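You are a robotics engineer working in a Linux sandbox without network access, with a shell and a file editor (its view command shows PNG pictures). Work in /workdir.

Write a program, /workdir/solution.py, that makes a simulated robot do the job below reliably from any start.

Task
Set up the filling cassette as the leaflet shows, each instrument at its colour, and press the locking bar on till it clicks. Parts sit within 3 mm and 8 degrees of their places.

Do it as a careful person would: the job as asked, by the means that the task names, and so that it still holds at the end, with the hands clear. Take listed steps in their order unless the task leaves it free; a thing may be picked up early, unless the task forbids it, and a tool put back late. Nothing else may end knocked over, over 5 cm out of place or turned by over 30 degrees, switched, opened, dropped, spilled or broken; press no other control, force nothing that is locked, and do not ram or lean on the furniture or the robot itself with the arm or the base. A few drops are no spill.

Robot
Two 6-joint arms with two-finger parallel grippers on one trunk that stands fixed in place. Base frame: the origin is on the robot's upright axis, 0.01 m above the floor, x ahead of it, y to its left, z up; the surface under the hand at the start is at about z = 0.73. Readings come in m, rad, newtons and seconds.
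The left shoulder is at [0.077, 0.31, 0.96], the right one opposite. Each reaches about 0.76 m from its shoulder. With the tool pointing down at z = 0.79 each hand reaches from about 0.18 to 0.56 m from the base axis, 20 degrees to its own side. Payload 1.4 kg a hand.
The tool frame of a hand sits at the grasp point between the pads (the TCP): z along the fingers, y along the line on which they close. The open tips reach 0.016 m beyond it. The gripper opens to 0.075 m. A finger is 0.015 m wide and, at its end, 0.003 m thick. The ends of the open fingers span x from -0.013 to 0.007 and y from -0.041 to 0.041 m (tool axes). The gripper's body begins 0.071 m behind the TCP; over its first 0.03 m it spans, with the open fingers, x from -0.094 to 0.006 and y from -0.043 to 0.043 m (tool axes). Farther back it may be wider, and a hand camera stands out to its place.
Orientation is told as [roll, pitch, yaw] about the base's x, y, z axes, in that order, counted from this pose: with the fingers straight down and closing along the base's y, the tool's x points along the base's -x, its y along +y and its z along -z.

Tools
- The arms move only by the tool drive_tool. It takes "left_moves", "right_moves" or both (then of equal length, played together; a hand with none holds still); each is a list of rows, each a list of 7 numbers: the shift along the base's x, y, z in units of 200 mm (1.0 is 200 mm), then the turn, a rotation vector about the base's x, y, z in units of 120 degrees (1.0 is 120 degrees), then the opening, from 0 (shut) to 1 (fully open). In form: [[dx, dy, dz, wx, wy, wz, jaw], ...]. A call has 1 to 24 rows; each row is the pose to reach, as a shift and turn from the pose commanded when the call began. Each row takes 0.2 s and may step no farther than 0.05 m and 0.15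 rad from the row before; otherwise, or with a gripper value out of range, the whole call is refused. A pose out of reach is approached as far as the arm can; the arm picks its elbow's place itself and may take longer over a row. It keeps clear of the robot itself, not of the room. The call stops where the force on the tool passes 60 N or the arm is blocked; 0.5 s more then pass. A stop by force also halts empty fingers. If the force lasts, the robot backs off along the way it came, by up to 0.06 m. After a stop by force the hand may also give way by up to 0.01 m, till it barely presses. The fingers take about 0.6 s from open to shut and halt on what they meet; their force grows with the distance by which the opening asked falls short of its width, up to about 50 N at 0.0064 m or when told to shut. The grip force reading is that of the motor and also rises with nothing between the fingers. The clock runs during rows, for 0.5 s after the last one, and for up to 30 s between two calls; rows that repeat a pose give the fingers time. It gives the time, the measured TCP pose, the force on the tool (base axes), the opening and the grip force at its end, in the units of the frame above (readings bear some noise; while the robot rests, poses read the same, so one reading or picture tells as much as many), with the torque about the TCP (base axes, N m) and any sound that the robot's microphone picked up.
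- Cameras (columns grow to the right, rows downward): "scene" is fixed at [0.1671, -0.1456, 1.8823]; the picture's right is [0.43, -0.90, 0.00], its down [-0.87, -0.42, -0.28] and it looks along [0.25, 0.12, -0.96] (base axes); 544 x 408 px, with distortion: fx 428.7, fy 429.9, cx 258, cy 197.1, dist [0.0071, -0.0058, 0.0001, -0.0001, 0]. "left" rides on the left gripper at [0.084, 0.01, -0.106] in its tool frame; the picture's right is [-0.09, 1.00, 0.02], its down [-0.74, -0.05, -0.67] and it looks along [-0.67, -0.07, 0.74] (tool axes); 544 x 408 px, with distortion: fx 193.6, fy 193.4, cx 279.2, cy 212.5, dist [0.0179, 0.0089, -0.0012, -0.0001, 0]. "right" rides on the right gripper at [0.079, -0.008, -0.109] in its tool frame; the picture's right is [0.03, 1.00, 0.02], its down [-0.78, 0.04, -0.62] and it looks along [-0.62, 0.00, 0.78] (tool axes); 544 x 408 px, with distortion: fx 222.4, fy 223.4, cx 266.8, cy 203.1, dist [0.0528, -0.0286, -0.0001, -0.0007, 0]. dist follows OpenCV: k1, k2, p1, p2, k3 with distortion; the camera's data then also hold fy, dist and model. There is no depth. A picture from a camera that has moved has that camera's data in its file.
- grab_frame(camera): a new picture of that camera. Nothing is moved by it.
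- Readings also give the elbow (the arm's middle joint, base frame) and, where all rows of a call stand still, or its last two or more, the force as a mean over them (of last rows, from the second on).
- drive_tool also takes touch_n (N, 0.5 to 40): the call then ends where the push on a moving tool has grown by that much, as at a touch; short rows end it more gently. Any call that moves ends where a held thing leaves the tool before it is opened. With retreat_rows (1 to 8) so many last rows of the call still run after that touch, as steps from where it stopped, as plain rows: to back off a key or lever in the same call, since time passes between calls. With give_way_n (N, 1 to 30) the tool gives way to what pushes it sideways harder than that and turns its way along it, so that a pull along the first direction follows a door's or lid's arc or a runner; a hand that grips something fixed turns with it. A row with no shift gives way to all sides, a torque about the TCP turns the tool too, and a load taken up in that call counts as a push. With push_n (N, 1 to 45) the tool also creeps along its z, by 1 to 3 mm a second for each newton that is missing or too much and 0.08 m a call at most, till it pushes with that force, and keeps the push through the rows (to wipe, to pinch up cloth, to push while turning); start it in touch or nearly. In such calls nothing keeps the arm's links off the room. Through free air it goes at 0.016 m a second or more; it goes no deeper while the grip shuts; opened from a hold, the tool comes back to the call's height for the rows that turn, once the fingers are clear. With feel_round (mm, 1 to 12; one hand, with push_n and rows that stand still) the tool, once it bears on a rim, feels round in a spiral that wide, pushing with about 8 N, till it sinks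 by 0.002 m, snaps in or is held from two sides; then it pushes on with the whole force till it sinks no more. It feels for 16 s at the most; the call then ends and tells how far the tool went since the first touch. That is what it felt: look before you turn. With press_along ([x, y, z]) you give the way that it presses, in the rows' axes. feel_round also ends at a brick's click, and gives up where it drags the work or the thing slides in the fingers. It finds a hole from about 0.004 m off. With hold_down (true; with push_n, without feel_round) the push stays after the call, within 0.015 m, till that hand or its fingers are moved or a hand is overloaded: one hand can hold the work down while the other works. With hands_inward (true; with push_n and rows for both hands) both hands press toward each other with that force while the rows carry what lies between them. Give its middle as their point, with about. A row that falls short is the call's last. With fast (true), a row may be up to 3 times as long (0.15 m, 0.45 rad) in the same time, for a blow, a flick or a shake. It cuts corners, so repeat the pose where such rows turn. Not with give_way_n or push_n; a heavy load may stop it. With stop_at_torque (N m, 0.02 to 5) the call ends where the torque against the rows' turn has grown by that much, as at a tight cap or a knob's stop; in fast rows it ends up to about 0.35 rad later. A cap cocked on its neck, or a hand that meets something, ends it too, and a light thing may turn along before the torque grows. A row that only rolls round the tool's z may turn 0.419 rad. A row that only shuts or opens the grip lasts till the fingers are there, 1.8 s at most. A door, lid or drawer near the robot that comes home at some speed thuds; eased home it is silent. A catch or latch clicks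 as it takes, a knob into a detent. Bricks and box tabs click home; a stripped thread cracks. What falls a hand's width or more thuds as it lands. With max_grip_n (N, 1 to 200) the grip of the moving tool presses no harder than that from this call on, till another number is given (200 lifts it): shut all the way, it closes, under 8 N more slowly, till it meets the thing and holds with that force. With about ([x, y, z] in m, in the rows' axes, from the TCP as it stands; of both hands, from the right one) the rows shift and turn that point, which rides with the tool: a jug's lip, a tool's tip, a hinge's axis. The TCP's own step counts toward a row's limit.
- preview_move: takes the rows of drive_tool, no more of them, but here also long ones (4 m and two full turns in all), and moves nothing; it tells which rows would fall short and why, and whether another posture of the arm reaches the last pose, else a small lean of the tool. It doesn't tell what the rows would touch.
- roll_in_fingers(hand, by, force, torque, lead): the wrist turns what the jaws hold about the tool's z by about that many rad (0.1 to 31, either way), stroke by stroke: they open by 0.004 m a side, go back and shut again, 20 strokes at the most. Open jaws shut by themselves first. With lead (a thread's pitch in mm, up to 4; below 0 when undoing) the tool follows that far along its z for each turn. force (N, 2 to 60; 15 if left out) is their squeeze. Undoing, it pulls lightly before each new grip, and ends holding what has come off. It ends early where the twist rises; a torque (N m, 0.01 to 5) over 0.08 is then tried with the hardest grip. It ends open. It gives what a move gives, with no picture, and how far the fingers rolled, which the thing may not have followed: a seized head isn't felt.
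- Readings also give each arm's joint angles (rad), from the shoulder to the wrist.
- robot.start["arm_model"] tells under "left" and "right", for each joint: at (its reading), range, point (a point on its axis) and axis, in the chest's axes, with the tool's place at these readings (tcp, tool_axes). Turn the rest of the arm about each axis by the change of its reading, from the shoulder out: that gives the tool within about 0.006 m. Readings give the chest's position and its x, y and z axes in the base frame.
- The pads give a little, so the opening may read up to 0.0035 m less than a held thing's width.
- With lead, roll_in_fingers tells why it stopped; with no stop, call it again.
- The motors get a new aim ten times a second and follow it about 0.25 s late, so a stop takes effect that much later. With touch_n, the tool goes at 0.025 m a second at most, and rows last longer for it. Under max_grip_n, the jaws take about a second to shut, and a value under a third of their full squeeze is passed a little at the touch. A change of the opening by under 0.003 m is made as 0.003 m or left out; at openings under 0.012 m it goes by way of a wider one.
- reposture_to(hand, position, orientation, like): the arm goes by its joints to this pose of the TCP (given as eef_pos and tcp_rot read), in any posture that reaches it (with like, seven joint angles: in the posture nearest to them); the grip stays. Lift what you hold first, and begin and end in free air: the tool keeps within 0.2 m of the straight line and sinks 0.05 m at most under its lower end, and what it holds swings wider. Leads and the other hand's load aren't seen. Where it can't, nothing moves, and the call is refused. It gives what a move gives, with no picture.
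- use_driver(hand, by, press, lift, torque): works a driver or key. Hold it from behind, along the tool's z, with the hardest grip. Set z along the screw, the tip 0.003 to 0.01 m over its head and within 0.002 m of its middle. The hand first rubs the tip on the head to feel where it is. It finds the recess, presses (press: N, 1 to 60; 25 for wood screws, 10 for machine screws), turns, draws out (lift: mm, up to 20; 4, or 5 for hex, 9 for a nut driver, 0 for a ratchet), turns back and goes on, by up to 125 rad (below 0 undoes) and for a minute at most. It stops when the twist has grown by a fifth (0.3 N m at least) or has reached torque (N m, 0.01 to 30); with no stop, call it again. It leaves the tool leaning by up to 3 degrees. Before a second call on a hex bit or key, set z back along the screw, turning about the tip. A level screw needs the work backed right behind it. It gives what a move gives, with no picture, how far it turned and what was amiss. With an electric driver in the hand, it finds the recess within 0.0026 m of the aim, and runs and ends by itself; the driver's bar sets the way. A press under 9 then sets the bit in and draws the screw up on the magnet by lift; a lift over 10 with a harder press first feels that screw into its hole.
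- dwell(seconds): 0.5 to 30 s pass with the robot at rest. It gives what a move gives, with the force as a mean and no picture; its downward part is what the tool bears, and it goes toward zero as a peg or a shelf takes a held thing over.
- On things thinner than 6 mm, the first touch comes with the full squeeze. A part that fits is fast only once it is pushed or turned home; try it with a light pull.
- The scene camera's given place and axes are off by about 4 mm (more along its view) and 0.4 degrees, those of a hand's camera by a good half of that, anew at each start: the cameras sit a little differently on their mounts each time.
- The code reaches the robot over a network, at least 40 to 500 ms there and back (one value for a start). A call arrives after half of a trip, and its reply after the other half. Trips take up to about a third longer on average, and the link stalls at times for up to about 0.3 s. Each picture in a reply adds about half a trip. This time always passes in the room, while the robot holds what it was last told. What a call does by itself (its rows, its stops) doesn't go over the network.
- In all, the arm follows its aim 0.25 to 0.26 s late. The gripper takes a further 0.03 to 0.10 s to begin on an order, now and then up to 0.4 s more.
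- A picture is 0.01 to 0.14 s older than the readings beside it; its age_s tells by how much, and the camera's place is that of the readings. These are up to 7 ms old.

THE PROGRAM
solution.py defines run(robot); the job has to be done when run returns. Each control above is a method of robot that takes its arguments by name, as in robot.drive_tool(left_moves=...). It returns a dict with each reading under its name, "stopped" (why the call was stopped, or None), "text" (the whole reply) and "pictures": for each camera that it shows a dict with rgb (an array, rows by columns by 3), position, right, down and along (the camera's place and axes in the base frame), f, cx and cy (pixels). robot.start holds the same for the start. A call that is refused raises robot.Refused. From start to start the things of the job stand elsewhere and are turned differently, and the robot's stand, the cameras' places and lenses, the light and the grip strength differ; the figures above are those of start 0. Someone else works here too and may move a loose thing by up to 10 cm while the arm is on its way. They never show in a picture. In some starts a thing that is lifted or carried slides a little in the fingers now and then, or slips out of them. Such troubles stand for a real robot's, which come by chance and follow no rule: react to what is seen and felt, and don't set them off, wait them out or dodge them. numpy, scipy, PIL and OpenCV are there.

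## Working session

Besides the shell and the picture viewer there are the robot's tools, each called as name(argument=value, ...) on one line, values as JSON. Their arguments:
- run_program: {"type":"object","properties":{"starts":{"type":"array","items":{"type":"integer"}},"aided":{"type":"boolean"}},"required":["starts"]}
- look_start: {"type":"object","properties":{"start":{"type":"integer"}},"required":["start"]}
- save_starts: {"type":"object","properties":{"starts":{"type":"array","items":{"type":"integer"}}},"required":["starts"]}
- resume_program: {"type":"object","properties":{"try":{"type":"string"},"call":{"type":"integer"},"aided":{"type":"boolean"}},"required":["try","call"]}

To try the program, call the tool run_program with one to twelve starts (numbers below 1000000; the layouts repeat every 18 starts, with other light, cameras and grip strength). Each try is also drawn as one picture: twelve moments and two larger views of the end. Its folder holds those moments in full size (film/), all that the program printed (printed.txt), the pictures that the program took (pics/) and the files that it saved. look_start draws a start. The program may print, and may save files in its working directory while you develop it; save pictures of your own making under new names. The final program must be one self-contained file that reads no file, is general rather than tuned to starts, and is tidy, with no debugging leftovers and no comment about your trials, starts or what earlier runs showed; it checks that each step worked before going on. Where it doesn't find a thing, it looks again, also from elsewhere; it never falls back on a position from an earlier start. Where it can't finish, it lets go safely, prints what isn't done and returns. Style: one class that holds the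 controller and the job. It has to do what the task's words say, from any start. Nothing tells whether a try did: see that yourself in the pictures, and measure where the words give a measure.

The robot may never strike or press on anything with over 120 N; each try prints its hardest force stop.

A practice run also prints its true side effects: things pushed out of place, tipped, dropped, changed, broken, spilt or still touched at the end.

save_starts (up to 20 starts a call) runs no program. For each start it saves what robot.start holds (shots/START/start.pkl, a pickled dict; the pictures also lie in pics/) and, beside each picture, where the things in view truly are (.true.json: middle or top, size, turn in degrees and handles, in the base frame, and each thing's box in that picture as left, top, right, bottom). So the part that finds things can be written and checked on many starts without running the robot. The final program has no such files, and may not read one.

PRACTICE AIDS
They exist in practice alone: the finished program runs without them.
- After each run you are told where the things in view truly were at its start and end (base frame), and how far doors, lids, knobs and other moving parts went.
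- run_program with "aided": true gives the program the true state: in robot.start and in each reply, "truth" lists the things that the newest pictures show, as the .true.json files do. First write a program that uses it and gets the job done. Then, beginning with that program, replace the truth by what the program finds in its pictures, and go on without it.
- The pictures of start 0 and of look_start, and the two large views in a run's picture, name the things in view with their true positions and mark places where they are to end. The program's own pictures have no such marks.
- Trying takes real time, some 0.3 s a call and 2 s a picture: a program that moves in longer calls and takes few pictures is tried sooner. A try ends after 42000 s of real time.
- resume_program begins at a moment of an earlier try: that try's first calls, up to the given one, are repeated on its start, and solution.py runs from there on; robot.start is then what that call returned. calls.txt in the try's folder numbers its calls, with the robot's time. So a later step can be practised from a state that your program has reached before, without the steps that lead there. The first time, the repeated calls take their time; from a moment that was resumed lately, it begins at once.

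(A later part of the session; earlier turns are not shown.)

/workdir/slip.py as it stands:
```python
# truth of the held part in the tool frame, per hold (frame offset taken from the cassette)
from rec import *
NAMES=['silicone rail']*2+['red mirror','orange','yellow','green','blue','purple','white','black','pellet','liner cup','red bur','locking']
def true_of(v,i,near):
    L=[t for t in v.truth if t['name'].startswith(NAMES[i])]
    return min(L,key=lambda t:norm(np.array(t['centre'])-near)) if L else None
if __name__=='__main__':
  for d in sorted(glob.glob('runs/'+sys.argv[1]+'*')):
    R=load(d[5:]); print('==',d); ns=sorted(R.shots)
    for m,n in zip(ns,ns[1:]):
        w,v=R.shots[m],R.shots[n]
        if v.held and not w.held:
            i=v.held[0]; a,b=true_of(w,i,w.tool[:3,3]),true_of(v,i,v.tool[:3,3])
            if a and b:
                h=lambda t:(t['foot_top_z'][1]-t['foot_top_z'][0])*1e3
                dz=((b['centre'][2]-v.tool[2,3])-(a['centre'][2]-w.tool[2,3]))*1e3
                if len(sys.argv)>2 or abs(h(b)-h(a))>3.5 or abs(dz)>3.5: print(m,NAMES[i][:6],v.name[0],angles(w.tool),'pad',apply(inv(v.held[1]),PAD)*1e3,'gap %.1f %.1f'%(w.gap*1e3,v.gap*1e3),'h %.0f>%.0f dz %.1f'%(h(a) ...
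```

```bash
cd /workdir && cat w9.py && cat ed.py && cat dev/drop.py dev/full.py dev/base.py
```

```text
from slip import *
from multiprocessing import Pool
cv2.setNumThreads(1)
def one(d):
    R=load(d[5:]); L=open(d+'/log.txt').read(); ns=sorted(R.shots); out=[]
    for n,m in zip(ns,ns[1:]):
        for i,key in ((11,'liner'),(12,'bur')):
            T=R.shots[m].parts[i][0]
            if 'fit %d %s'%(n,key) not in L or T is None or R.shots[n].held or R.shots[m].held: continue
            j,v=state(R,n); t=true_of(v,i,0); p=j.parts[i]
            if not t or norm(apply(T,UP*.013)-t['centre'])>.022: continue
            if i==11:
                v.shine=None; right_way_round(v,p,T,j.unit)
                if v.shine is not None: out.append(('cup%d'%round(t['tilt']/90),v.shine,d[5:],n))
            else:
                T2=by_the_burs(v,T,j.unit); out.append(('ok%d'%round(t['tilt']/90),float(abs(T2[2,2]-np.cos(np.radians(t['tilt'])))<.5),d[5:],n))
    return out
with Pool(2) as P: r=sum(P.map(one,sorted(glob.glob('runs/01[678]*')),1),[])
np.set_printoptions(precision=2)
for k in sorted({x[0] for x in r}): a=sorted(x[1:] for x in r if x[0]==k); print(k,len(a),np.percentile([x[0] for x in a],[0,2,10,20,30,40,50,60,70,80,90,98,100]),a[0][1:],a[-1][1:])
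print([x[2:] for x in r if x[0][:2]=='ok' and not x[1]][:12])
def sub(p,*pairs):
    p='src/'+p+'.py'; s=open(p).read()
    for a,b in zip(pairs[::2],pairs[1::2]):
        assert s.count(a)==1,(p,a[:60],s.count(a))
        s=s.replace(a,b)
    open(p,'w').write(s)
def between(p,a,b,new):
    p='src/'+p+'.py'; s=open(p).read(); i=s.index(a); k=s.index(b,i) if b else len(s)
    open(p,'w').write(s[:i]+new+s[k:])
# development only: lets each part fall once during its first carry, and goes on after a failure
_carry, _install = CassetteJob.carry, CassetteJob.install
def carry(self, hand, goal, height):
    arm = self.arms[hand]; part = arm.held; i = next(i for i, p in enumerate(self.parts) if p is part)
    rng = np.random.default_rng(int(self.unit * 1e9) + i + SEED)
    if getattr(part, 'dropped', 0) or rng.random() > (0.3 if part.kind is HANDLE and i < 8 else 0.6 if i < 10 else 1): part.dropped = 1; return _carry(self, hand, goal, height)
    part.dropped = 1; drive = self.drive
    def cut(hand, poses, **o):
        if len(poses) < 8: return drive(hand, poses, **o)
        k = rng.integers(2, len(poses) - 1); drive(hand, poses[:k]); arm.jaw = (self.gap(hand) + .004) / JAW; drive(hand, poses[k:k + 2]); log('DROP', self.robot.n, part.name)
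        arm.held = None; raise RuntimeError('dropped for a test')
    self.drive = cut
    try: _carry(self, hand, goal, height)
    finally: del self.drive
def install(self, part):
    if getattr(part, 'given_up', 0): return
    try: _install(self, part)
    except RuntimeError as e: part.given_up = 1; log('GIVEUP', self.robot.n, part.name, e); self.look('scene')
CassetteJob.carry, CassetteJob.install = carry, install
SEED = 100
import traceback
def run(robot):
    tap = Tap(robot); j = CassetteJob(tap); t = time.time(); shots = {}
    look = j.look
    def spy(camera):
        v = look(camera); w = copy.copy(v); w.maps = {}; w.rgb = tap.rec[-1][2]['pictures'][camera]['rgb']; w.free = np.packbits(v.free > .5)
        w.balance = j.balance.get(camera); w.truth = tap.truth; w.cassette = j.cassette; w.parts = [(p.pose, p.seated) for p in j.parts]
        a = j.arms.get(camera); w.held = None if not a or not a.held else (next(i for i, p in enumerate(j.parts) if p is a.held), a.hold); w.gap = a and j.gap(camera); w.command = a and a.command
        shots[v.n] = w; return v
    j.look = spy
    try: j.run()
    except Exception: log(traceback.format_exc()); print(traceback.format_exc()[-600:])
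    j.look('scene')
    print('real %.0f s, %d calls, %d pictures, not seated:' % (time.time() - t, tap.n, len(shots)), [p.name for p in j.parts if not p.seated])
    calls = [(n, k, {a: b for a, b in r.items() if a not in ('pictures', 'truth')}) for n, k, r in tap.rec]
    pickle.dump(dict(shots=shots, calls=calls, unit=j.unit, table=j.table, vacated=[T for _, T in j.vacated], arms={h: Record(**{**vars(a), 'held': None}) for h, a in j.arms.items()}), open('rec.pkl', 'wb'))


# ======== development only
import pickle, time, os, copy
np.set_printoptions(precision=1, suppress=True, linewidth=200)
LOG = open('log.txt', 'a', buffering=1) if not os.environ.get('OFFLINE') else None if os.environ.get('V') else open(os.devnull, 'w')
def log(*a): print(*a, file=LOG)
class Tap:
    def __init__(s, robot): s.r = robot; s.start = robot.start; s.Refused = robot.Refused; s.n = 0; s.rec = []; s.truth = []
    def __getattr__(s, name):
        def f(**k):
            r = getattr(s.r, name)(**k); s.n += 1; s.rec.append((name, k, r))
            if name == 'grab_frame': s.truth = r.get('truth') or []
            if r.get('stopped'): log('  STOPPED', s.n, r['stopped'])
            for key in r:
                if 'sound' in key or 'hear' in key: log('  SOUND', s.n, key, r[key])
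            return r
        return f
def log_fit(view, part, guess, fit):
    if fit is None: log('    fit', getattr(view, 'n', ''), part.name, None)
    else: log('    fit', getattr(view, 'n', ''), part.name, difference(fit.pose, guess) * 1e3, 'sh %.2f e %.2f t %.2f f %.2f' % (fit.share, fit.edge, fit.tint, fit.fill), '' if convincing(part, fit) else 'NO')
def angles(T):
    y = T[:3, 1]; yaw = np.arctan2(-y[0], y[1]); roll = np.arcsin(y[2]); L = (rot(UP * yaw) @ rot(ALONG * roll)).T @ T[:3, 2]
    return 'yaw %.0f pitch %.0f roll %.0f' % tuple(np.degrees([yaw, np.arctan2(L[0], -L[2]), roll]))
```

```bash
cd /workdir && cat src/3a_job.py src/3b_job.py
```

```text
# ---------------------------------------------------------------- the job

class CassetteJob:
    """The controller of both arms, and the job. A RuntimeError stands for a step that has to be tried anew."""

    def __init__(self, robot):
        self.robot = robot
        self.reply = robot.start
        self.unit = MM
        self.cassette = pose([0.45, -0.05, 0.745]) @ turn("z", -90)
        self.table = 0.74
        self.parts = make_parts()
        self.vacated = []
        self.astray = False
        self.nudges = 0
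        self.clicked = False
        self.chance = np.random.default_rng(0)
        self.balance = {}
        self.arms = {}
        for hand in HANDS:
            told = self.read(hand)
            mount = inv(told) @ self.camera_pose(robot.start["pictures"][hand])
            self.arms[hand] = Record(command=told, doubt=0.0, jaw=1.0, told_mount=mount, mount=mount,
                                     offsets=np.zeros(6), sag=np.zeros(6),
                                     held=None, hold=None, anchor=None, bias=None, lifted=False)

    # ------------------------------------------------------------ moving

    def read(self, hand):
        R = Rotation.from_euler("xyz", self.reply[hand + "_tcp_rot"]).as_matrix()
        return pose(self.reply[hand + "_eef_pos"], R) @ DOWN

    def gap(self, hand):
        return self.reply[hand + "_finger_gap"]

    def modelled(self, hand, told):
        """The true pose of the tool for a pose as the motors tell it."""
        arm, q = self.arms[hand], joints(hand, told)[0]
        bent = chain(hand, q + arm.offsets + arm.sag * gravity_torque(hand, q))[0]
        return nudged(told, difference(bent, chain(hand, q)[0]))

    def as_told(self, hand, true):
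        told = true
        for _ in range(3):
            told = nudged(told, difference(true, self.modelled(hand, told)))
        return told

    def tool(self, hand):
        return self.modelled(hand, self.read(hand))

    def drive(self, hand, poses, **options):
        """Plays commanded poses. A stop on the way is an error; the command is then about where the tool is."""
        arm = self.arms[hand]
        for first in range(0, len(poses), 24):
            batch = poses[first:first + 24]
            steps = [difference(T, arm.command) / ([0.2] * 3 + [np.radians(120)] * 3) for T in batch]
            rows = [[*map(float, step), float(arm.jaw)] for step in steps]
            self.reply = self.robot.drive_tool(**{hand + "_moves": rows}, **options)
            short = "out of reach" in self.reply["text"] and distance(self.read(hand), batch[-1], 0.15) > 0.012
            trouble = "a pose is out of reach" if short else self.reply["stopped"]
            arm.command, arm.doubt = (self.read(hand), 1.0) if trouble else (batch[-1], arm.doubt)
            self.clicked |= any(word in str(self.reply.get("heard")) for word in ("snap", "click"))
            if arm.held:
                arm.held.pose = self.tool(hand) @ arm.hold
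            if trouble:
                raise RuntimeError(trouble)

    def move(self, hand, *targets, step=0.035):
        """Takes the tool through true poses. A command in doubt is averaged from where such moves end."""
        arm = self.arms[hand]
        poses = [arm.command]
        for target in targets:
            poses += path(hand, poses[-1], self.as_told(hand, target), step)
        self.drive(hand, poses[1:] + poses[-1:] * 2)
        lag = difference(self.read(hand), arm.command)
        arm.doubt = 1.0 if distance(self.read(hand), arm.command, 0.15) > 0.009 else arm.doubt
        arm.command, arm.doubt = nudged(arm.command, arm.doubt * lag), arm.doubt / (1 + arm.doubt)

    def shift(self, hand, change, **options):
        """A short, slow move by a shift and turn from the commanded pose."""
        start, count = self.arms[hand].command, int(norm(change * [1, 1, 1, 0.1, 0.1, 0.1]) / 0.004) + 1
        self.drive(hand, [nudged(start, change * (k + 1) / count) for k in range(count)], **options)

    def steer(self, hand, target, share):
        """A short move to a true pose. The command leads by this share of what friction now holds the arm back."""
        command, limit = self.arms[hand].command, np.array([0.005] * 3 + [0.03] * 3)
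        lead = np.clip(share * difference(command, self.read(hand)), -limit, limit)
        self.shift(hand, difference(nudged(self.as_told(hand, target), lead), command))

    def settle(self, hand, target, tolerance):
        """Steers till the tool is within about the tolerance of a true pose."""
        for count in range(5):
            error = norm(difference(target, self.tool(hand)) * [1, 1, 0.5, 0.04, 0.04, 0.08])
            if error < tolerance * (1 + 0.2 * count):
                return
            self.steer(hand, target, 0.55 if error > 0.004 else 0.75)

    def sink(self, hand, target):
        self.steer(hand, raised(target, -MM), 0.45)

    def set_jaw(self, hand, gap, **options):
        arm = self.arms[hand]
        arm.jaw = np.clip(gap / JAW, 0, 1)
        self.drive(hand, [arm.command] * 2, **options)

    def travel(self, hand, target, height):
        """Up to the height at least, across, and down to the target."""
        here = self.tool(hand)
        self.move(hand, raised(here, max(height - here[2, 3], 0)), raised(target, max(height - target[2, 3], 0)), target)

    def park(self, hand):
        target = pose([0.24, 0.48 * SIDE[hand], 0.96]) @ DOWN
        if norm(difference(target, self.tool(hand))[:3]) > 0.05:
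            self.travel(hand, target, self.cassette[2, 3] + 0.1)

    def bring_in(self, hand, target):
        """Takes an empty hand to a pose, with the other hand out of its way."""
        self.park(HANDS[hand == HANDS[0]])
        self.arms[hand].jaw = 1.0
        self.travel(hand, target, self.cassette[2, 3] + 0.09)

    # ------------------------------------------------------------ looking

    @staticmethod
    def camera_pose(picture):
        u, _, v = np.linalg.svd(np.array([picture["right"], picture["down"], picture["along"]], float).T)
        return pose(picture["position"], u @ v)

    def look(self, camera):
        picture = self.robot.grab_frame(camera=camera)["pictures"][camera]
        K = np.array([[picture["f"], 0, picture["cx"]], [0, picture.get("fy", picture["f"]), picture["cy"]], [0, 0, 1]])
        rgb = picture["rgb"].astype(np.float32) * self.balance.get(camera, np.float32(1))
        view = Record(name=camera, rgb=rgb, K=K, dist=np.array(picture.get("dist", np.zeros(5)), float),
                      camera=self.camera_pose(picture), free=np.ones(rgb.shape[:2], np.float32), maps={})
        view.n = self.robot.n  #dev
        if camera in HANDS:
            arm = self.arms[camera]
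            view.told = view.camera @ inv(arm.told_mount)
            view.tool = self.modelled(camera, view.told)
            view.camera = view.tool @ arm.mount
            view.free -= cover(view, [apply(view.tool, h) for h in gripper_hulls(self.gap(camera))], 2)
        return view

    def balance_colours(self, view, cassette):
        """Takes the cassette's steel floor for grey."""
        pixels = project(view, apply(cassette, (SLOTS + [5, 0, 0]) * self.unit))
        colours = sample(view.rgb, pixels)[sample(view.free, pixels) > 0.99]
        colours = colours[colours.max(1) < 235]
        if len(colours) > 20 and view.name not in self.balance:
            self.balance[view.name] = np.median(colours.mean(1, keepdims=True) / (colours + 1), axis=0)

    # ------------------------------------------------------------ calibrating

    def find_cassette(self, hand):
        """Looks over the table from several places till the cassette is seen."""
        for y, z, yaw in ((0.1, 0.92, 0), (-0.03, 0.95, -20), (0.2, 0.9, -35), (0.3, 1.0, 0)):
            self.travel(hand, pose([0.4, y * SIDE[hand], z]) @ turn("z", yaw * SIDE[hand]) @ turn("y", -20) @ DOWN, 0.88)
            view = self.look(hand)
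            found = search_cassette(view, self.cassette, self.unit, view.free)
            if found is not None:
                self.balance_colours(view, found)
                return view, found
        raise RuntimeError("the cassette was not found")

    def survey_poses(self, hand, centre, count):
        """Reachable poses, as different as can be, from which the camera sees the cassette."""
        poses = []
        for yaw in range(-90, 91, 15):
            for pitch in (-30, -15, 0, 10):
                for roll in (-20, 0, 20):
                    for away in (0.2, 0.26, 0.32):
                        T = turn("z", yaw) @ turn("y", pitch) @ turn("x", roll) @ DOWN
                        poses.append(pose(centre) @ T @ pose(np.array([0.3, 0, -0.95]) * away - [0.08, 0, -0.11]))
        poses = np.array(poses)
        q, margin = joints(hand, poses)
        good = (margin > 0.25) & (poses[:, 2, 3] > centre[2] + 0.09) & (poses[:, 0, 3] < centre[0] + 0.04)
        poses, q = poses[good], q[good] * [2, 1, 1, 1, 1.5, 0.6]
        chosen = [int(norm(q - q.mean(0), axis=1).argmax())]
        while len(chosen) < count:
            chosen.append(int(norm(q[:, None] - q[chosen], axis=2).min(1).argmax()))
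        return poses[sorted(chosen, key=lambda i: q[i, 5])]

    def calibrate(self):
        """Finds the joints' offsets and sag, the cameras' mounts, and the cassette's pose and size."""
        sights, tips = {}, {}
        for hand, other in (HANDS[::-1], HANDS):
            self.park(other)
            sights[hand] = [self.find_cassette(hand)]
            self.cassette = self.levelled(sights[hand][0][1], self.cassette[2, 3])
            for target in self.survey_poses(hand, self.cassette[:3, 3], 7):
                self.move(hand, target)
                view = self.look(hand)
                found = search_cassette(view, sights[hand][-1][1], self.unit, view.free)
                if found is not None:
                    sights[hand].append((view, found))
            if len(sights[hand]) < 4:
                raise RuntimeError("the cassette could not be seen well enough to calibrate the arms")
            tips[hand] = finger_tips([view for view, _ in sights[hand]])
        self.solve_calibration(sights, tips)

    @staticmethod
    def levelled(T, height):
        return pose([T[0, 3], T[1, 3], height], rot(UP * np.arctan2(T[1, 0], T[0, 0])))

    def solve_calibration(self, sights, tips):
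        usual_sag = np.array([0, 0.5, 3, 7, 8, 0]) / 1000
        arm_spread = np.r_[[0.04] * 6, np.array([0.01, 1, 3, 3, 5, 0.01]) / 1000, [0.0025] * 3, [0.004] * 3]
        spread = np.r_[arm_spread, arm_spread, [0.05] * 3, 0.001, 0.001, 0.2, 0.05]
        data = {}
        for hand in HANDS:
            angles = [joints(hand, view.told)[0] for view, _ in sights[hand]]
            data[hand] = [(q, gravity_torque(hand, q), inv(found) @ view.camera)
                          for q, (view, found) in zip(angles, sights[hand])]

        def errors(x):
            v, out = x * spread, []
            for hand, own in zip(HANDS, v[:36].reshape(2, 18)):
                told_mount = self.arms[hand].told_mount
                mount = told_mount @ twist(own[12:])
                for q, torque, camera in data[hand]:
                    seen = self.cassette @ twist(v[36:42]) @ pose(camera[:3, 3] * (1 + v[42]), camera[:3, :3])
                    model = chain(hand, q + own[:6] + (usual_sag + own[6:12]) * torque)[0]
                    error = difference(model, seen @ inv(mount)) / ([0.0006] * 3 + [0.002] * 3)
                    out.append(error / (1 + error @ error / 20) ** 0.25)
                if tips[hand] is not None:
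                    out.append((apply(mount @ inv(told_mount), tips[hand]) - FINGER_TIP * [1, 0, 1])
                               / [0.0004, 0.00015, 0.0005])
            return np.concatenate(out + [x])

        v = least_squares(errors, np.zeros(len(spread)), max_nfev=30).x * spread
        for hand, own in zip(HANDS, v[:36].reshape(2, 18)):
            arm = self.arms[hand]
            arm.offsets, arm.sag, arm.mount = own[:6], usual_sag + own[6:12], arm.told_mount @ twist(own[12:])
        found = self.cassette @ twist(v[36:42])
        self.cassette = self.levelled(found, found[2, 3])
        self.unit *= 1 + v[42]
        self.table = self.cassette[2, 3] - FLOOR_HEIGHT * self.unit

    # ------------------------------------------------------------ keeping track of things

    def seat(self, part):
        return self.cassette @ pose(part.place * self.unit) @ turn("z", part.yaw)

    def solids(self, part, T=None):
        return [apply(part.pose if T is None else T, solid * self.unit) for solid in part.kind.solids]

    def foot(self, part, T):
        return apply(T, part.kind.shape.corners * self.unit)[:, 2].min()

    def others(self, part=None):
        return [other for other in self.parts if other is not part and other.pose is not None]

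    def screens(self, part):
        """Everything that may hide some of this part."""
        return self.others(part) + [Record(pose=self.cassette, kind=PATTERN.kind)]

    def over_cassette(self, T):
        return (abs((inv(self.cassette) @ T)[:2, 3]) < OUTLINE * self.unit).all()

    def offset(self, part, T, goal):
        """The largest distance, sideways and in height, of the part's ends from where they should be."""
        points = part.kind.ends * self.unit
        error = min((apply(T @ option, points) - apply(goal, points) for option in part.turns[:2]), key=norm)
        return norm(error[:, :2], axis=1).max(), abs(error[:, 2]).max()

    def move_cassette(self, found):
        """Takes a new pose for the cassette and for all that lies in it."""
        held = [arm.held for arm in self.arms.values()]
        for part in self.others():
            if self.over_cassette(part.pose) and not any(part is other for other in held):
                part.pose = found @ inv(self.cassette) @ part.pose
        self.cassette = found

    def sight_cassette(self, view):
        """Measures the cassette's pose anew, as this hand in this posture sees it."""
        level = self.levelled(self.cassette, self.table + FLOOR_HEIGHT * self.unit)
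        for guess, shift in ((self.cassette, 0.0025), (level, 0.002), (level, 0.005)):
            found = track_cassette(view, guess, shift, self.unit, self.others())
            log('    cassette', None if found is None else difference(found, self.cassette) * 1e3)  #dev
            if found is not None:
                return self.move_cassette(found)
        self.astray = True
        raise RuntimeError("the cassette is not where it was")

    def regain_cassette(self):
        """Finds the cassette after it has been moved."""
        hand = HANDS[int(self.cassette[1, 3] + self.chance.normal(0, 0.05) > 0)]
        self.park(HANDS[hand == HANDS[0]])
        self.arms[hand].jaw = 1.0
        self.move_cassette(self.levelled(self.find_cassette(hand)[1], self.table + FLOOR_HEIGHT * self.unit))
        self.astray = False

    def at_rest(self, part, T, limit=0.03):
< truncated lines 296-360 >
...DLE:
                fits.append(self.detect(view, part, before[:2, 3], True, 0.04))
        best = fits[np.argmax([merit(fit) - 0.05 * rank for rank, fit in enumerate(fits)])]
        if best is None:
            part.last, part.pose = before if part.last is None else part.last, None
            raise RuntimeError(f"the {part.name} is not where it was")
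        if len(part.turns) > 2 and best.pose[:2, 2] @ before[:2, 2] < -0.4:
            best.pose = right_way_round(view, part, end_for_end(part, best.pose, self.unit), self.unit)
        part.last = part.pose = self.grounded(view, part, best.pose)

    def judge(self, view, part, leeway):
        """Looks whether a part is in its seat; it counts as seated within the leeway of its place."""
        seat = self.seat(part)
        spreads = [np.diag([0.002, 0.0015, rise, 15 * rise, 15 * rise, 0.015]) for rise in (0.00005, 0.003)]
        fit, loose = (self.fit(view, part, seat, seat, spread) for spread in spreads)
        inside = convincing(part, fit) and (abs((inv(seat) @ fit.pose)[:3, 3]) < [0.007, 0.003, 0.003]).all()
        if inside and loose and loose.edge > fit.edge + 0.06:
            inside = self.offset(part, loose.pose, seat)[1] < 0.0035
        part.seated = inside and norm((inv(seat) @ fit.pose)[:2, 3] * [1, part.kind is not HANDLE]) < leeway
        log('  JUDGE', view.n, part.name, part.seated, fit and untwist(inv(seat) @ fit.pose)[:3] * 1e3, fit and '%.2f' % fit.edge)  #dev
        if inside:
            part.pose = fit.pose
        return inside

    def detect(self, view, part, around, thorough, radius=0.4):
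        """The best fit of a part within a radius of a place, or None; if thorough, also a toppled or doubtful one."""
        best, lead = None, -np.inf
        heights = self.table + np.array([16, 3] if part.kind is HANDLE else [5]) * self.unit
        starts = [T for rest in part.kind.rests[:None if thorough or part.kind.long else 1] for height in heights
                  for T in part_candidates(view, part, rest, np.r_[around, height], self.unit)]
        for T in starts:
            away = norm(T[:2, 3] - around)
            for tilt in (0.005, 0.15)[:1 + thorough] if away < radius else ():
                fit = self.refit(view, part, T, 0.004 if part.kind.long else 0.0055, 0.004 + 0.03 * tilt, tilt)
                if fit and fit.share > (0.5 if thorough else 0.7) and self.possible(part, fit.pose):
                    score = credit(view, part, fit, self.unit) - 0.7 * tilt
                    score -= 0.1 * sum(norm((fit.pose - mirage)[:2, 3]) < 0.025 for mirage in part.mirages)
                    if score > -0.2 * thorough and score - away > lead:
                        best, lead = fit, score - away
        return best

    def possible(self, part, T):
        """Whether a part could lie at this pose: about on the table, within reach, and not where another part is."""
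        middle = apply(T, part.kind.shape.corners.mean(0) * self.unit)
        for other in self.others(part):
            corners, own = other.kind.shape.corners, apply(inv(other.pose), middle) / self.unit
            margin = 10 if other.colour == part.colour or not (part.kind.long or other.kind.long) else 2
            if (abs(own - np.clip(own, corners.min(0), corners.max(0)))).sum() < margin:
                return False
        reach = min(norm((middle - shoulder(hand))[:2]) for hand in HANDS)
        return reach < 0.72 and -0.008 < self.foot(part, T) - self.table < 0.04

    def adopt(self, view, part, fit):
        """Takes a fit as the part's pose. The mirror counts as found only when it shows at which end its head is."""
        part.pose = fit and self.grounded(view, part, self.at_rest(part, fit.pose))
        if fit and len(part.turns) == 1:
            lead = mirror_lead(view, part.pose, self.unit)
            lead += 0 if part.last is None else 0.06 * part.pose[:3, 0] @ part.last[:3, 0]
            log('    mirror', lead)  #dev
            part.pose = None if abs(lead) < 0.04 else part.pose @ turn("z", 0 if lead > 0 else 180)
        if part.pose is not None: log('  found', view.n, part.name, part.pose[:3, 3] * 1e3, part.pose[2, :3])  #dev

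    def look_at(self, aim, away, heading=0):
        """A picture of a place on the table by the hand that gets there best; None if neither does."""
        poses, costs = [], []
        for yaw in range(-90, 91, 15):
            for pitch in range(-20, 31, 10):
                T = pose(aim) @ turn("z", yaw) @ turn("y", -pitch) @ DOWN
                poses.append(T @ pose(np.array([0.33, 0, -0.94]) * away - [0.08, 0, -0.11]))
                too_low = poses[-1][2, 3] < self.table + 0.08
                costs.append(abs(pitch + 5) / 20 + abs(yaw - heading) / 60 + 100 * too_low)
        costs = np.array([costs + reach_cost(hand, np.array(poses)) for hand in HANDS])
        costs += [[norm(self.tool(hand)[:2, 3] - aim[:2])] for hand in HANDS]
        if costs.min() > 100:
            return None
        side, index = np.unravel_index(costs.argmin(), costs.shape)
        self.bring_in(HANDS[side], poses[index])
        return self.look(HANDS[side])

    def confirm(self, first, part, least):
        """Looks at a find from another side too, and keeps the pose with most credit in both, if that is enough."""
        found, heading = part.pose, np.degrees(np.arctan2(-first.tool[0, 1], first.tool[1, 1]))
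        second = self.look_at(found[:3, 3], 0.19, heading - np.copysign(55, heading))
        if second:
            rival = self.detect(second, part, found[:2, 3], True, 0.04)
            pairs = []
            for T in (found, rival.pose) if rival else (found,):
                for tilt in (0.005, 0.1):
                    fit = self.refit(first, part, T, 0.003, 0.006, tilt, 0.03)
                    pairs.append((fit, self.refit(second, part, fit.pose if fit else T, 0.003, 0.006, tilt, 0.03)))
            credits = [credit(first, part, a, self.unit) + credit(second, part, b, self.unit)
                       - (10 * distance(a.pose, b.pose, 0.01) if a and b else 0.05) for a, b in pairs]
            log('  confirm', second.n, np.round(credits, 2).tolist())  #dev
            a, b = pairs[np.argmax(credits)] if max(credits) > least else (None, None)
            self.adopt(second if b else first, part, b or a)
        part.mirages += [] if part.colour in HUES else [found]

    def search(self, part):
        """Looks where the part was last, or beside its fellows, and from there on over the table."""
        fellows = [other for other in self.parts if (other.kind is HANDLE) == (part.kind is HANDLE)]
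        places = [np.array([x, y]) for x in (0.3, 0.42, 0.54) for y in np.arange(-0.54, 0.5, 0.17)]
        lost, visited = part.last is not None, []
        for count in range(16):
            near = [other.pose[:2, 3] for other in fellows if other.pose is not None and not other.seated]
            likely = self.cassette[:2, 3] + ([0, 0.3] if part.kind is HANDLE else [0.02, -0.32])
            likely = part.last[:2, 3] if lost else np.mean(near, 0) if near else likely
            fresh = [p for p in [likely + [x, 0] for x in (0, 0.07, -0.075)] + places
                     if all(norm((p - seen) * [1, 0.6]) > 0.05 for seen in visited)]
            place = min(fresh or places, key=lambda p: norm(p - likely))
            visited.append(place)
            away = 0.27 if part.kind is HANDLE and (count or not lost) else 0.22
            view = self.look_at(np.r_[place, self.table + 0.02], away, self.chance.normal(0, 30) * (count > 1))
            log(' search', part.name, place * 1e3)  #dev
            thorough = lost or count > 2
            if view and lost:
                self.survey(view, part, place)
            for other in sorted(fellows if view else (), key=lambda fellow: fellow.colour not in HUES):
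                if other.pose is None:
                    self.adopt(view, other, self.detect(view, other, place, other is part and thorough))
            if part.pose is not None and thorough:
                self.confirm(view, part, -0.2 - 0.01 * count)
            if part.pose is not None:
                return
        part.mirages = []
        raise RuntimeError(f"the {part.name} was not found")

    def survey(self, view, part, place):
        """Measures anew the loose parts that lie around a part's place."""
        for other in self.others(part):
            if not other.seated and norm(other.pose[:2, 3] - place) < 0.08:
                fit = self.refit(view, other, other.pose, 0.003, 0.005, ease=0.03)
                if fit and fit.share > 0.5:
                    other.pose = self.at_rest(other, fit.pose)
                elif not fit and outline(view, other.kind.shape, other.pose, self.unit, ()).share > 0.7:
                    fit = self.detect(view, other, other.pose[:2, 3], other.colour in HUES, 0.12)
                    if fit:
                        self.adopt(view, other, fit)

    # ------------------------------------------------------------ planning

    def obstacles(self, part):
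        solids = [apply(self.cassette, solid * self.unit) for solid in CASSETTE]
        return solids + [solid for other in self.others(part) for solid in self.solids(other)]

    def room(self, part, T):
        """What stands around a part at this pose, with a tight and with an ample margin."""
        foot, middle = self.foot(part, T), T[:3, 3]
        solids = [box((-1, 2), (-1, 1), (min(foot, self.table + 0.007),))] + self.obstacles(part)
        if part.kind is HANDLE and foot > self.table + 0.009 and not self.over_cassette(T):
            solids += [apply(self.at_rest(part, T), rib * self.unit) for rib in RACK_RIBS]
        return Record(middle=middle, reliefs=[relief(middle, solids, MM), relief(middle, solids, 4.5 * MM)])

    def best_move(self, part, start, goals, boldness=0.0):
        """The best hand, grip and end pose for carrying a part from a start to one place; or None."""
        tools, widths, costs = grips(part.kind, start, self.unit)
        costs = costs + boldness * self.chance.random(len(costs))
        ends = goals[:, None] @ tools
        total = np.array([costs + reach_cost(hand, start @ tools) + reach_cost(hand, ends) for hand in HANDS])
        total += lean_cost(start @ tools) + lean_cost(ends)
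        usable = np.isfinite(total).any((0, 1))
        if not usable.any():
            return None
        room = self.room(part, start)
        for play, cost in ((PLAY, 0), (PLAY / 2, 3)):
            crowded = cost + crowding(room, start @ tools[usable], widths[usable] + 2 * play)
            if np.isfinite(crowded).any():
                break
        total[..., usable] += crowded
        h, t, g = np.unravel_index(np.argsort(total, None)[:1500], total.shape)
        total = total[h, t, g] + crowding(self.room(part, goals[0]), ends[t, g], widths[g] + 2 * PLAY)
        i = total.argmin()
        move = Record(hand=HANDS[h[i]], grip=tools[g[i]], width=widths[g[i]], opening=widths[g[i]] + 2 * play,
                      goal=goals[t[i]], cost=total[i])
        return move if np.isfinite(move.cost) else None

    def stopovers(self, part):
        """Free places where a part can be set down in order to take it anew."""
        size = part.kind.shape.corners.max()
        spots = [T for kind, T in self.vacated if (kind is HANDLE) == (part.kind is HANDLE)
                 and kind.shape.corners.max() > 0.7 * size]
        if not part.kind.long:
            spots += [T @ pose(ALONG * x) for kind, T in self.vacated if kind is RAIL for x in (-0.06, 0.06)]
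        if part.kind is HANDLE:
            spots += [self.seat(other) for other in self.parts if other.kind is HANDLE]
            spots += [self.cassette @ pose(np.array([-24, 0, 5]) * self.unit)]
        elif not self.over_cassette(part.pose):
            spots += [self.upright(part, part.pose)]
        points = (part.kind.shape.points[::7] * [1, 0.8, 0] + [0, 0, 3]) * self.unit
        solids = self.obstacles(part)
        return [T for T in spots if intrusion(relief(T[:3, 3], solids, 0.2 * MM), T[:3, 3], apply(T, points)) < 0]

    def upright(self, part, T):
        """The pose in which a part would stand where it lies."""
        return self.levelled(T, self.foot(part, T))

    def tipped_up(self, part, spot):
        """Poses over a spot from which a toppled part, let go, falls a quarter turn nearer to upright."""
        R, poses = part.pose[:3, :3], []
        axis = np.cross(R[:, 2], UP) if R[2, 2] > -0.7 else R[:, 0]
        angle = np.arccos(R[2, 2]) if R[2, 2] > -0.7 else np.pi / 2
        standing = rot(axis / norm(axis) * angle) @ R
        heading = np.arctan2(spot[1, 0], spot[0, 0]) - np.arctan2(standing[1, 0], standing[0, 0])
        falls_easily = part.kind is BAR or part.kind is RAIL and R[2, 2] < -0.7
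        for yaw in heading + np.radians((0, 180) if part.kind.long else range(0, 360, 30)):
            for tilt in np.radians([25, 35, 42] if falls_easily else [12, 24]):
                T = pose(spot[:3, 3], rot(UP * yaw) @ rot(axis / norm(axis) * (angle - tilt)) @ R)
                poses.append(raised(T, spot[2, 3] - self.foot(part, T)))
        return np.array(poses)

    def laid_ready(self, part, spot):
        """Poses on a spot in which a toppled part lies as now: a long one along it, another with its top to the robot."""
        lying = resting(part.kind, pose(R=self.at_rest(part, part.pose, 0.5)[:3, :3]), self.unit)
        axis, wanted = (lying[:, 0], spot[:, 0]) if part.kind.long else (lying[:, 2], -ALONG)
        angle = np.degrees(np.arctan2(wanted[1], wanted[0]) - np.arctan2(axis[1], axis[0]))
        yaws = (0, 180) if part.kind.long else range(-80, 81, 20)
        return np.array([pose(spot[:3, 3]) @ turn("z", angle + yaw) @ lying for yaw in yaws])

    def plan(self, part, boldness):
        """The next move that brings the part to its seat, or nearer to it; or None."""
        seats = self.seat(part) @ np.array(part.turns)
        toppled = part.kind is not HANDLE and part.pose[2, 2] < 0.7
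        best = final = self.best_move(part, part.pose, seats, boldness)
        spots = self.stopovers(part) if best is None or best.cost > 4.5 else []
        for spot in spots:
            goals = self.tipped_up(part, spot) if toppled else spot @ np.array(part.kind.turns)
            first = self.best_move(part, part.pose, goals, boldness)
            second = first and self.best_move(part, spot if toppled else first.goal, seats)
            if second and (best is None or first.cost + second.cost + 2 < best.cost):
                best = first
                best.cost += second.cost + 2
        for spot in spots if toppled else ():
            best = best or self.best_move(part, part.pose, self.laid_ready(part, spot), boldness)
        if best:
            best.final, best.guided = best is final, self.over_cassette(best.goal)
            best.relative = inv(self.cassette) @ best.goal
        return best
```

```bash
cd /workdir && cat src/3c_job.py src/2c_plan.py
```

```text
    # ------------------------------------------------------------ taking

    def near_seat(self, part):
        return max(self.offset(part, part.pose, self.seat(part))) < 0.008

    def approach(self, part, boldness):
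        """Brings a hand over the part and measures it there; gives the move."""
        for _ in range(3):
            move = self.plan(part, boldness)
            if move is None:
                self.make_room(part)
                raise RuntimeError(f"no grip brings the {part.name} to its place")
            log('PLAN', self.robot.n, part.name, move.hand, angles(part.pose @ move.grip), '>', angles(move.goal @ move.grip), 'cost %.1f' % move.cost, apply(move.grip, PAD) * 1e3, '' if move.final else move.goal[:3, 3] * 1e3)  #dev
            planned = part.pose @ move.grip
            self.bring_in(move.hand, raised(planned, 0.055))
            view = self.look(move.hand)
            if self.over_cassette(part.pose):
                self.sight_cassette(view)
            move.inside = self.near_seat(part) and self.judge(view, part, 0)
            if not move.inside:
                self.locate(view, part)
            self.survey(view, part, part.pose[:2, 3])
            grasp = part.pose @ move.grip
            crowded = crowding(self.room(part, part.pose), grasp[None], np.array([move.opening]))
            if distance(grasp, planned, 0.05) < 0.01 and np.isfinite(crowded):
                return move
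        raise RuntimeError(f"the {part.name} could not be measured")

    def make_room(self, part):
        """Takes the cassette by its wall and draws it a little away from a part that lies against it."""
        points = apply(inv(self.cassette) @ part.pose, part.kind.shape.points * self.unit)
        away = np.clip(points.mean(0)[:2], -OUTLINE * self.unit, OUTLINE * self.unit) - points.mean(0)[:2]
        if not 0 < norm(away) < 0.026 or self.nudges > 1:
            return
        change = pose(self.cassette[:3, :2] @ away / norm(away) * 0.014)
        walls = [self.cassette @ pose(ACROSS * y * self.unit) for y in (-93, 93)]
        moves = [move for T in walls if (move := self.best_move(WALL, T, (change @ T)[None]))]
        if moves:
            move = min(moves, key=lambda option: option.cost)
            hand, grip = move.hand, inv(change @ self.cassette) @ move.goal @ move.grip
            log('ROOM', self.robot.n, hand, angles(self.cassette @ grip), change[:3, 3] * 1e3)  #dev
            self.bring_in(hand, raised(self.cassette @ grip, 0.035))
            self.sight_cassette(self.look(hand))
            self.set_jaw(hand, move.opening)
            self.close_on(hand, self.cassette @ grip, 0.012)
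            self.shift(hand, untwist(change))
            self.move_cassette(change @ self.cassette)
            self.nudges += 1

    def close_on(self, hand, grasp, above):
        """Lowers the open fingers from this height to a grasp, and shuts them.

        A finger that comes down on a tray's rim is drawn aside, so that it rakes the part away from the rim.
        """
        self.settle(hand, raised(grasp, above), 0.001)
        self.sink(hand, raised(grasp, 0.0005))
        self.settle(hand, grasp, 0.0009)
        log('   at grasp', difference(self.tool(hand), grasp) * 1e3)  #dev
        if self.tool(hand)[2, 3] > grasp[2, 3] + 0.003:
            if not self.over_cassette(grasp):
                self.shift(hand, np.r_[grasp[:2, 1] * self.chance.choice([-0.012, 0.012]), 0, 0, 0, 0])
            raise RuntimeError("the fingers met something on their way down")
        self.set_jaw(hand, 0, max_grip_n=GRIP_FORCE)

    def pick(self, part, move):
        hand, planned = move.hand, part.pose @ move.grip
        self.set_jaw(hand, move.opening)
        tip = apply(planned, gripper_points(move.width))[:, 2].min()
        above = np.vstack(self.solids(part))[:, 2].max() - tip + 0.005
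        self.move(hand, raised(planned, above + 0.002), step=0.015)
        if move.inside:
            self.sight_cassette(self.look(hand))
        else:
            self.locate(self.look(hand), part, just_seen=True)
        grasp = part.pose @ move.grip
        if distance(grasp, planned, 0.04) > 0.0075:
            raise RuntimeError(f"the {part.name} has moved")
        self.close_on(hand, grasp, above)
        log('   gap %.1f' % ((self.gap(hand) - move.width) * 1e3), self.reply[hand + '_grip_force'])  #dev
        if abs(self.gap(hand) - move.width + MM) > 3.5 * MM:
            raise RuntimeError(f"the {part.name} is not in the fingers")
        view = self.look(hand)
        if move.inside:
            self.sight_cassette(view)
        part.last, part.mirages = part.pose, []
        self.take_hold(view, part, move.grip)
        if not self.over_cassette(part.last) and not any(norm(T - part.last) < 0.02 for _, T in self.vacated):
            self.vacated.append((part.kind, self.at_rest(part, part.last) if part.kind is HANDLE
                                 else self.upright(part, part.last)))

    def fit_held(self, view, slide, pivot):
        """A fit of the held part, which may have slid and turned in the fingers by about this much; or None."""
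        arm = self.arms[view.name]
        part, guess = arm.held, view.tool @ arm.anchor
        spread = np.diag([slide, 0.3 * min(slide, 0.002), slide, 0.01, pivot, 0.01])
        fit = fit_part(view, part, guess, view.tool @ pose(PAD), spread, self.unit, self.screens(part))
        log_fit(view, part, guess, fit)  #dev
        return fit if convincing(part, fit) else None

    def take_hold(self, view, part, grip):
        """Notes how a part sits in the fingers. A rail shrinks in the grip, so its distance stays as it was."""
        arm = self.arms[view.name]
        hold = inv(view.tool) @ part.pose
        hold = pose(-ACROSS * apply(hold @ grip, PAD)[1]) @ hold
        arm.held, arm.anchor, arm.lifted = part, hold, False
        for slide in (0.003 if part.kind is RAIL else 0.002, 0.001):
            fit = self.fit_held(view, slide, 0.05 if part.kind is RAIL else 0.017)
            arm.anchor = inv(view.tool) @ fit.pose if fit else arm.anchor
        sight = (PAD - arm.mount[:3, 3]) / norm(PAD - arm.mount[:3, 3])
        farther = sight @ (apply(hold @ grip, PAD) - apply(arm.anchor @ grip, PAD))
        arm.bias = pose(sight * (farther if part.kind is RAIL else part.kind.looms * MM))
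        arm.hold = arm.bias @ arm.anchor

    def sight_held(self, view):
        """Measures how the part sits in the fingers now. The farther it seems to have slid, the better that must fit."""
        arm = self.arms[view.name]
        best = self.fit_held(view, 0.0008, 0.017)
        for slide in (0.003, 0.009):
            fit = self.fit_held(view, slide, 25 * slide)
            if fit and (not best or fit.edge > best.edge + 0.05):
                slid = max(self.offset(arm.held, fit.pose, view.tool @ arm.anchor))
                if merit(fit) - 15 * min(slid, 0.015) > max(merit(best) + 0.07, 0.6):
                    best, arm.anchor = fit, inv(view.tool) @ fit.pose
                    log('   SLID', view.n)  #dev
        arm.hold = arm.bias @ (inv(view.tool) @ best.pose if best else arm.anchor)
        arm.held.pose = view.tool @ arm.hold

    # ------------------------------------------------------------ setting down

    def carry(self, hand, goal, height):
        """Lifts the held part just clear of everything and takes it to this height over a goal."""
        arm = self.arms[hand]
        part, here, there = arm.held, self.tool(hand), goal @ inv(arm.hold)
        top = max(solid[:, 2].max() for solid in self.obstacles(part)) + 0.012
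        load = np.vstack(self.solids(part, arm.hold) + gripper_hulls(self.gap(hand)))
        up, down = (max(top - apply(T, load)[:, 2].min(), 0.014, least) for T, least in ((here, 0), (there, height)))
        arm.lifted = True
        self.move(hand, raised(here, 0.012), step=0.006)
        self.move(hand, raised(here, up), raised(there, down), raised(there, height), step=0.025)

    def measure(self, move):
        """Sees the held part and the cassette in one picture, and from that the pose that the part is to end in."""
        part = self.arms[move.hand].held
        if self.gap(move.hand) < 0.5 * move.width:
            raise RuntimeError(f"the {part.name} has slipped out")
        view = self.look(move.hand)
        self.sight_held(view)
        if move.guided:
            self.sight_cassette(view)
            move.goal = self.cassette @ move.relative
        if len(part.turns) > 2 and move.goal[2, 2] > 0.999:
            spin = inv(move.goal) @ part.pose
            move.goal = move.goal @ pose(R=rot(UP * np.arctan2(spin[1, 0], spin[0, 0])))
        log('   error', view.n, untwist(inv(move.goal) @ part.pose) * 1e3)  #dev

    def align(self, move, aside, tolerance):
        """Steers the held part till it hangs at this offset from its goal."""
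        arm = self.arms[move.hand]
        for count in range(4):
            sideways, vertical = self.offset(arm.held, arm.held.pose, pose(aside) @ move.goal)
            if sideways < tolerance * (1 + 0.2 * count) and vertical < 0.0028:
                return
            target = pose(aside) @ move.goal @ inv(arm.hold)
            if joints(move.hand, target)[1] < 0:
                raise RuntimeError(f"the {arm.held.name} has turned too far in the fingers")
            self.settle(move.hand, target, 0.75 * tolerance)
            self.measure(move)

    def lower(self, part, move):
        """Carries the part to its goal and lowers it; where it meets an edge, lifts it and tries a little aside."""
        hand, arm, entry = move.hand, self.arms[move.hand], part.kind.entry * self.unit
        self.carry(hand, move.goal, entry + 0.016)
        for aside in np.outer([0, 0, 1.5, -1.5, 3, -3], self.tool(hand)[:3, 0] * [MM, MM, 0]):
            self.measure(move)
            self.align(move, UP * (entry + 0.004) + aside, part.kind.aim * MM if move.guided else 2 * MM)
            self.sink(hand, pose(aside) @ move.goal @ inv(arm.hold))
            self.measure(move)
            sideways, vertical = self.offset(part, part.pose, move.goal)
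            log('   down %.1f %.1f' % (sideways * 1e3, vertical * 1e3), self.reply[hand + '_contact_force'])  #dev
            if vertical < entry - 0.0028 or self.clicked or not move.final:
                arm.lifted = False
                return
            self.shift(hand, np.r_[0, 0, entry + 0.006, 0, 0, 0])
        raise RuntimeError(f"the {part.name} does not go in")

    def put(self, part, move):
        """Sets the held part down where the move ends. One that is in its seat already need not be lifted."""
        if not (move.final and move.inside and (part.kind is HANDLE or part.kind is BAR)):
            self.lower(part, move)
        if part.kind is BAR and move.final:
            self.press(move.hand)
        elif part.kind is HANDLE and move.final:
            self.centre(move)
        self.let_go(move.hand)

    def centre(self, move):
        """Moves an instrument along its notches, just off their bottom, till it lies midway."""
        arm = self.arms[move.hand]
        for count in range(4):
            seat = self.seat(arm.held)
            along, across, high = (inv(seat) @ arm.held.pose)[:3, 3]
            if abs(along) < 0.0007 + 0.0001 * count and high < 0.003:
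                return
            self.steer(move.hand, pose(seat[:3, :3] @ [-along, -across / 2, 0.0015 - high]) @ self.tool(move.hand), 0.8)
            self.measure(move)

    def press(self, hand):
        """Pushes down, harder each time, till the click is heard; then takes the push off."""
        arm = self.arms[hand]
        self.set_jaw(hand, 0, max_grip_n=200)
        for force in (8, 18, 30, 45):
            if not self.clicked:
                self.drive(hand, [arm.command] * 8, push_n=force, press_along=[0, 0, -1])
                log('   pressed', force, self.reply[hand + '_contact_force'], difference(self.read(hand), arm.command) * 1e3)  #dev
        for depth in () if self.clicked else (0.004, 0.004, -0.008):
            self.shift(hand, np.r_[0, 0, -depth, 0, 0, 0])
            log('   pressed', 50, self.reply[hand + '_contact_force'], difference(self.read(hand), arm.command) * 1e3)  #dev
        self.drive(hand, [arm.command] * 12, push_n=2, press_along=[0, 0, -1])
        arm.doubt = 1.0
        log('   after', self.reply[hand + '_contact_force'], difference(self.read(hand), arm.command) * 1e3); self.look(hand)  #dev

    def let_go(self, hand):
        """Opens the fingers a little and lifts the hand clear."""
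        arm = self.arms[hand]
        arm.held = None
        if arm.jaw == 0:
            self.set_jaw(hand, self.gap(hand) + 2 * PLAY + MM)
        if self.tool(hand)[2, 3] < self.table + 0.07:
            self.shift(hand, np.r_[0, 0, 0.015, 0, 0, 0])
            self.move(hand, raised(self.tool(hand), 0.04))
            log('   clear', difference(self.read(hand), arm.command) * 1e3)  #dev

    def back_out(self, hand):
        """After a setback: a part that is still carried goes back where it came from, and the hand lets go."""
        arm = self.arms[hand]
        with suppress(RuntimeError):
            if arm.held and arm.lifted and self.gap(hand) > 0.004:
                self.carry(hand, arm.held.last, 0.008)
                self.shift(hand, np.r_[0, 0, -0.008, 0, 0, 0], touch_n=8)
        for _ in range(2):
            with suppress(RuntimeError):
                return self.let_go(hand)

    # ------------------------------------------------------------ the steps

    def inspect(self, place):
        """A picture from above of a place in the cassette, with the cassette measured in it."""
        aim = apply(self.cassette, np.array([place[0], place[1], 15]) * self.unit)
        view = self.look_at(aim, 0.19) or self.look_at(aim, 0.26)
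        if view is None:
            raise RuntimeError("the cassette is out of reach")
        self.sight_cassette(view)
        return view

    def attempt(self, part, boldness, leeway):
        """One move of a part toward its seat, and a look at how it sits."""
        if self.astray:
            self.regain_cassette()
        if part.pose is None:
            self.search(part)
        move = self.approach(part, boldness)
        self.clicked = False
        self.pick(part, move)
        self.put(part, move)
        part.last = part.pose
        if move.final:
            view = self.inspect(part.place)
            if not self.judge(view, part, leeway):
                self.locate(view, part)

    def install(self, part):
        """Brings a part to its seat, in as many moves as it takes."""
        count, setbacks = 0, []
        while not part.seated:
            if count > 11 or len(setbacks) > 6:
                raise RuntimeError(setbacks[-1] if setbacks else f"the {part.name} does not come to sit in its place")
            try:
                self.attempt(part, 0.4 * len(setbacks), min(part.kind.leeway + 0.1 * count, 2.7) * MM)
            except RuntimeError as error:
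                log('SETBACK', self.robot.n, error)  #dev
                setbacks.append(str(error))
                for hand in HANDS:
                    self.back_out(hand)
                if part.pose is not None:
                    part.last, part.pose = part.pose, None
            if part.kind is BAR:
                part.seated = self.clicked
            count += 1

    def review(self):
        """Looks over the whole cassette: is each part still in its seat?"""
        spots = np.array([-76, 28, 110])
        for x in spots:
            if self.astray:
                self.regain_cassette()
            view = self.inspect([x, 0])
            for part in self.parts:
                if part.seated and x == spots[abs(spots - part.place[0]).argmin()]:
                    self.judge(view, part, 2.6 * MM)

    def assemble(self):
        """The leaflet's steps. The bar goes on only when all else is seen in its seat."""
        contents = self.parts[:-1]
        self.calibrate()
        for part in self.parts:
            with suppress(RuntimeError):
                if part.pose is None:
                    self.search(part)
        for _ in range(3):
            for part in contents:
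                self.install(part)
            with suppress(RuntimeError):
                self.review()
                if all(part.seated for part in contents):
                    break
        for part in self.parts:
            self.install(part)

    def run(self):
        try:
            self.assemble()
            print("The cassette is set up, and the locking bar has clicked.")
        except (RuntimeError, self.robot.Refused) as error:
            print(f"Stopped: {error}. Not done: {', '.join(part.name for part in self.parts if not part.seated)}.")
        for hand in HANDS:
            with suppress(RuntimeError, self.robot.Refused):
                self.back_out(hand)
                self.park(hand)


def run(robot):
    CassetteJob(robot).run()


# ---------------------------------------------------------------- grips and clearance

PLAY = 3.2 * MM
GRIP_FORCE = 25
CELL, CELLS = 0.0005, 400


def grips(kind, lying, unit):
    """All ways to take a part from above as it lies: tool poses in its frame, with widths and costs."""
    tools, widths, costs = [], [], []
    for middle, axis, width, reach, cost in kind.grips:
        for side in (1, -1):
            x, y, z = side * lying[:3, :3] @ axis
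            level = pose(R=rot(UP * np.arctan2(-x, y)) @ rot(ALONG * np.arcsin(np.clip(z, -1, 1))))
            for pitch in range(-30, 46, 5) if abs(z) < 0.42 else ():
                T = level @ turn("y", -pitch) @ DOWN
                lowest = 7 * MM * (abs(T[2, 0]) + abs(T[2, 2]))
                shift = level[:3, 2] * (lowest - reach * unit)
                tools.append(inv(lying) @ pose(apply(lying, np.array(middle) * unit) + shift) @ T @ pose(-PAD))
                widths.append(width * unit)
                costs.append(cost)
    tools, widths, costs = np.reshape(tools, (-1, 4, 4)), np.array(widths), np.array(costs, float)
    for width in set(widths) if len(kind.shape.planes) > 1 else ():
        fingers = gripper_points(width + 2 * PLAY)
        points = placed(tools[widths == width], fingers[fingers[:, 2] > -0.015]) / unit
        depth = -(points @ kind.shape.planes[0][:, :3].T + kind.shape.planes[0][:, 3]).max(-1).min(-1)
        costs[widths == width] += np.where(depth > -0.3, np.inf, 0)
    return tools, widths, costs


def placed(tools, points):
    return points @ tools[:, :3, :3].transpose(0, 2, 1) + tools[:, None, :3, 3]


def lean_cost(tools):
    """Least for a tool that points about down, where its camera sees best."""
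    pitch = np.degrees(np.arctan2(-tools[..., 2, 0], -tools[..., 2, 2]))
    allowed = (pitch > -36) & (pitch < 48) & (tools[..., 2, 2] < -0.6)
    return np.where(allowed, ((pitch - 5) / 35) ** 2 + np.maximum(pitch - 30, 0) / 8, np.inf)


def reach_cost(hand, tools):
    """Zero where the arm takes a tool pose, and one well above it, with ease; infinite where it can't."""
    q, margin = joints(hand, tools)
    margin = np.minimum(margin, joints(hand, raised(tools, 0.06))[1])
    return np.where(margin > 0.06, 20 * np.maximum(0.4 - margin, 0) ** 2 + 0.1 * abs(q[..., 5]), np.inf)


def relief(middle, solids, margin):
    """Map of the heights of bodies around a place, each grown sideways by the margin."""
    heights = np.zeros((2 * CELLS,) * 2, np.float32)
    for solid in sorted(solids, key=lambda s: s[:, 2].max()):
        corners = cv2.convexHull(np.round((solid[:, :2] - middle[:2]) / CELL + CELLS).astype(np.int32))
        cv2.fillConvexPoly(heights, corners, float(solid[:, 2].max()))
        cv2.polylines(heights, [corners], True, float(solid[:, 2].max()), round(2 * margin / CELL))
    return heights


def intrusion(heights, middle, points):
    """How deep points (..., n, 3) reach into the bodies of a relief."""
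    cells = np.clip((points[..., :2] - middle[:2]) / CELL + CELLS + 0.5, 0, 2 * CELLS - 1).astype(int)
    return (heights[cells[..., 1], cells[..., 0]] - points[..., 2]).max(-1)


def crowding(room, tools, openings):
    """Zero where the open gripper has ample room; infinite where it would run into something."""
    costs = np.zeros(len(tools))
    for opening in set(openings):
        local, chosen = gripper_points(opening), openings == opening
        points = placed(tools[chosen], local)
        points[..., 2] -= np.clip(-0.1 * local[:, 2], 0, 0.008)
        tight, wide = (intrusion(heights, room.middle, points) for heights in room.reliefs)
        costs[chosen] = np.where(tight > 0.3 * MM, np.inf, np.clip(wide / (3 * MM), 0, 1.5))
    return costs
```

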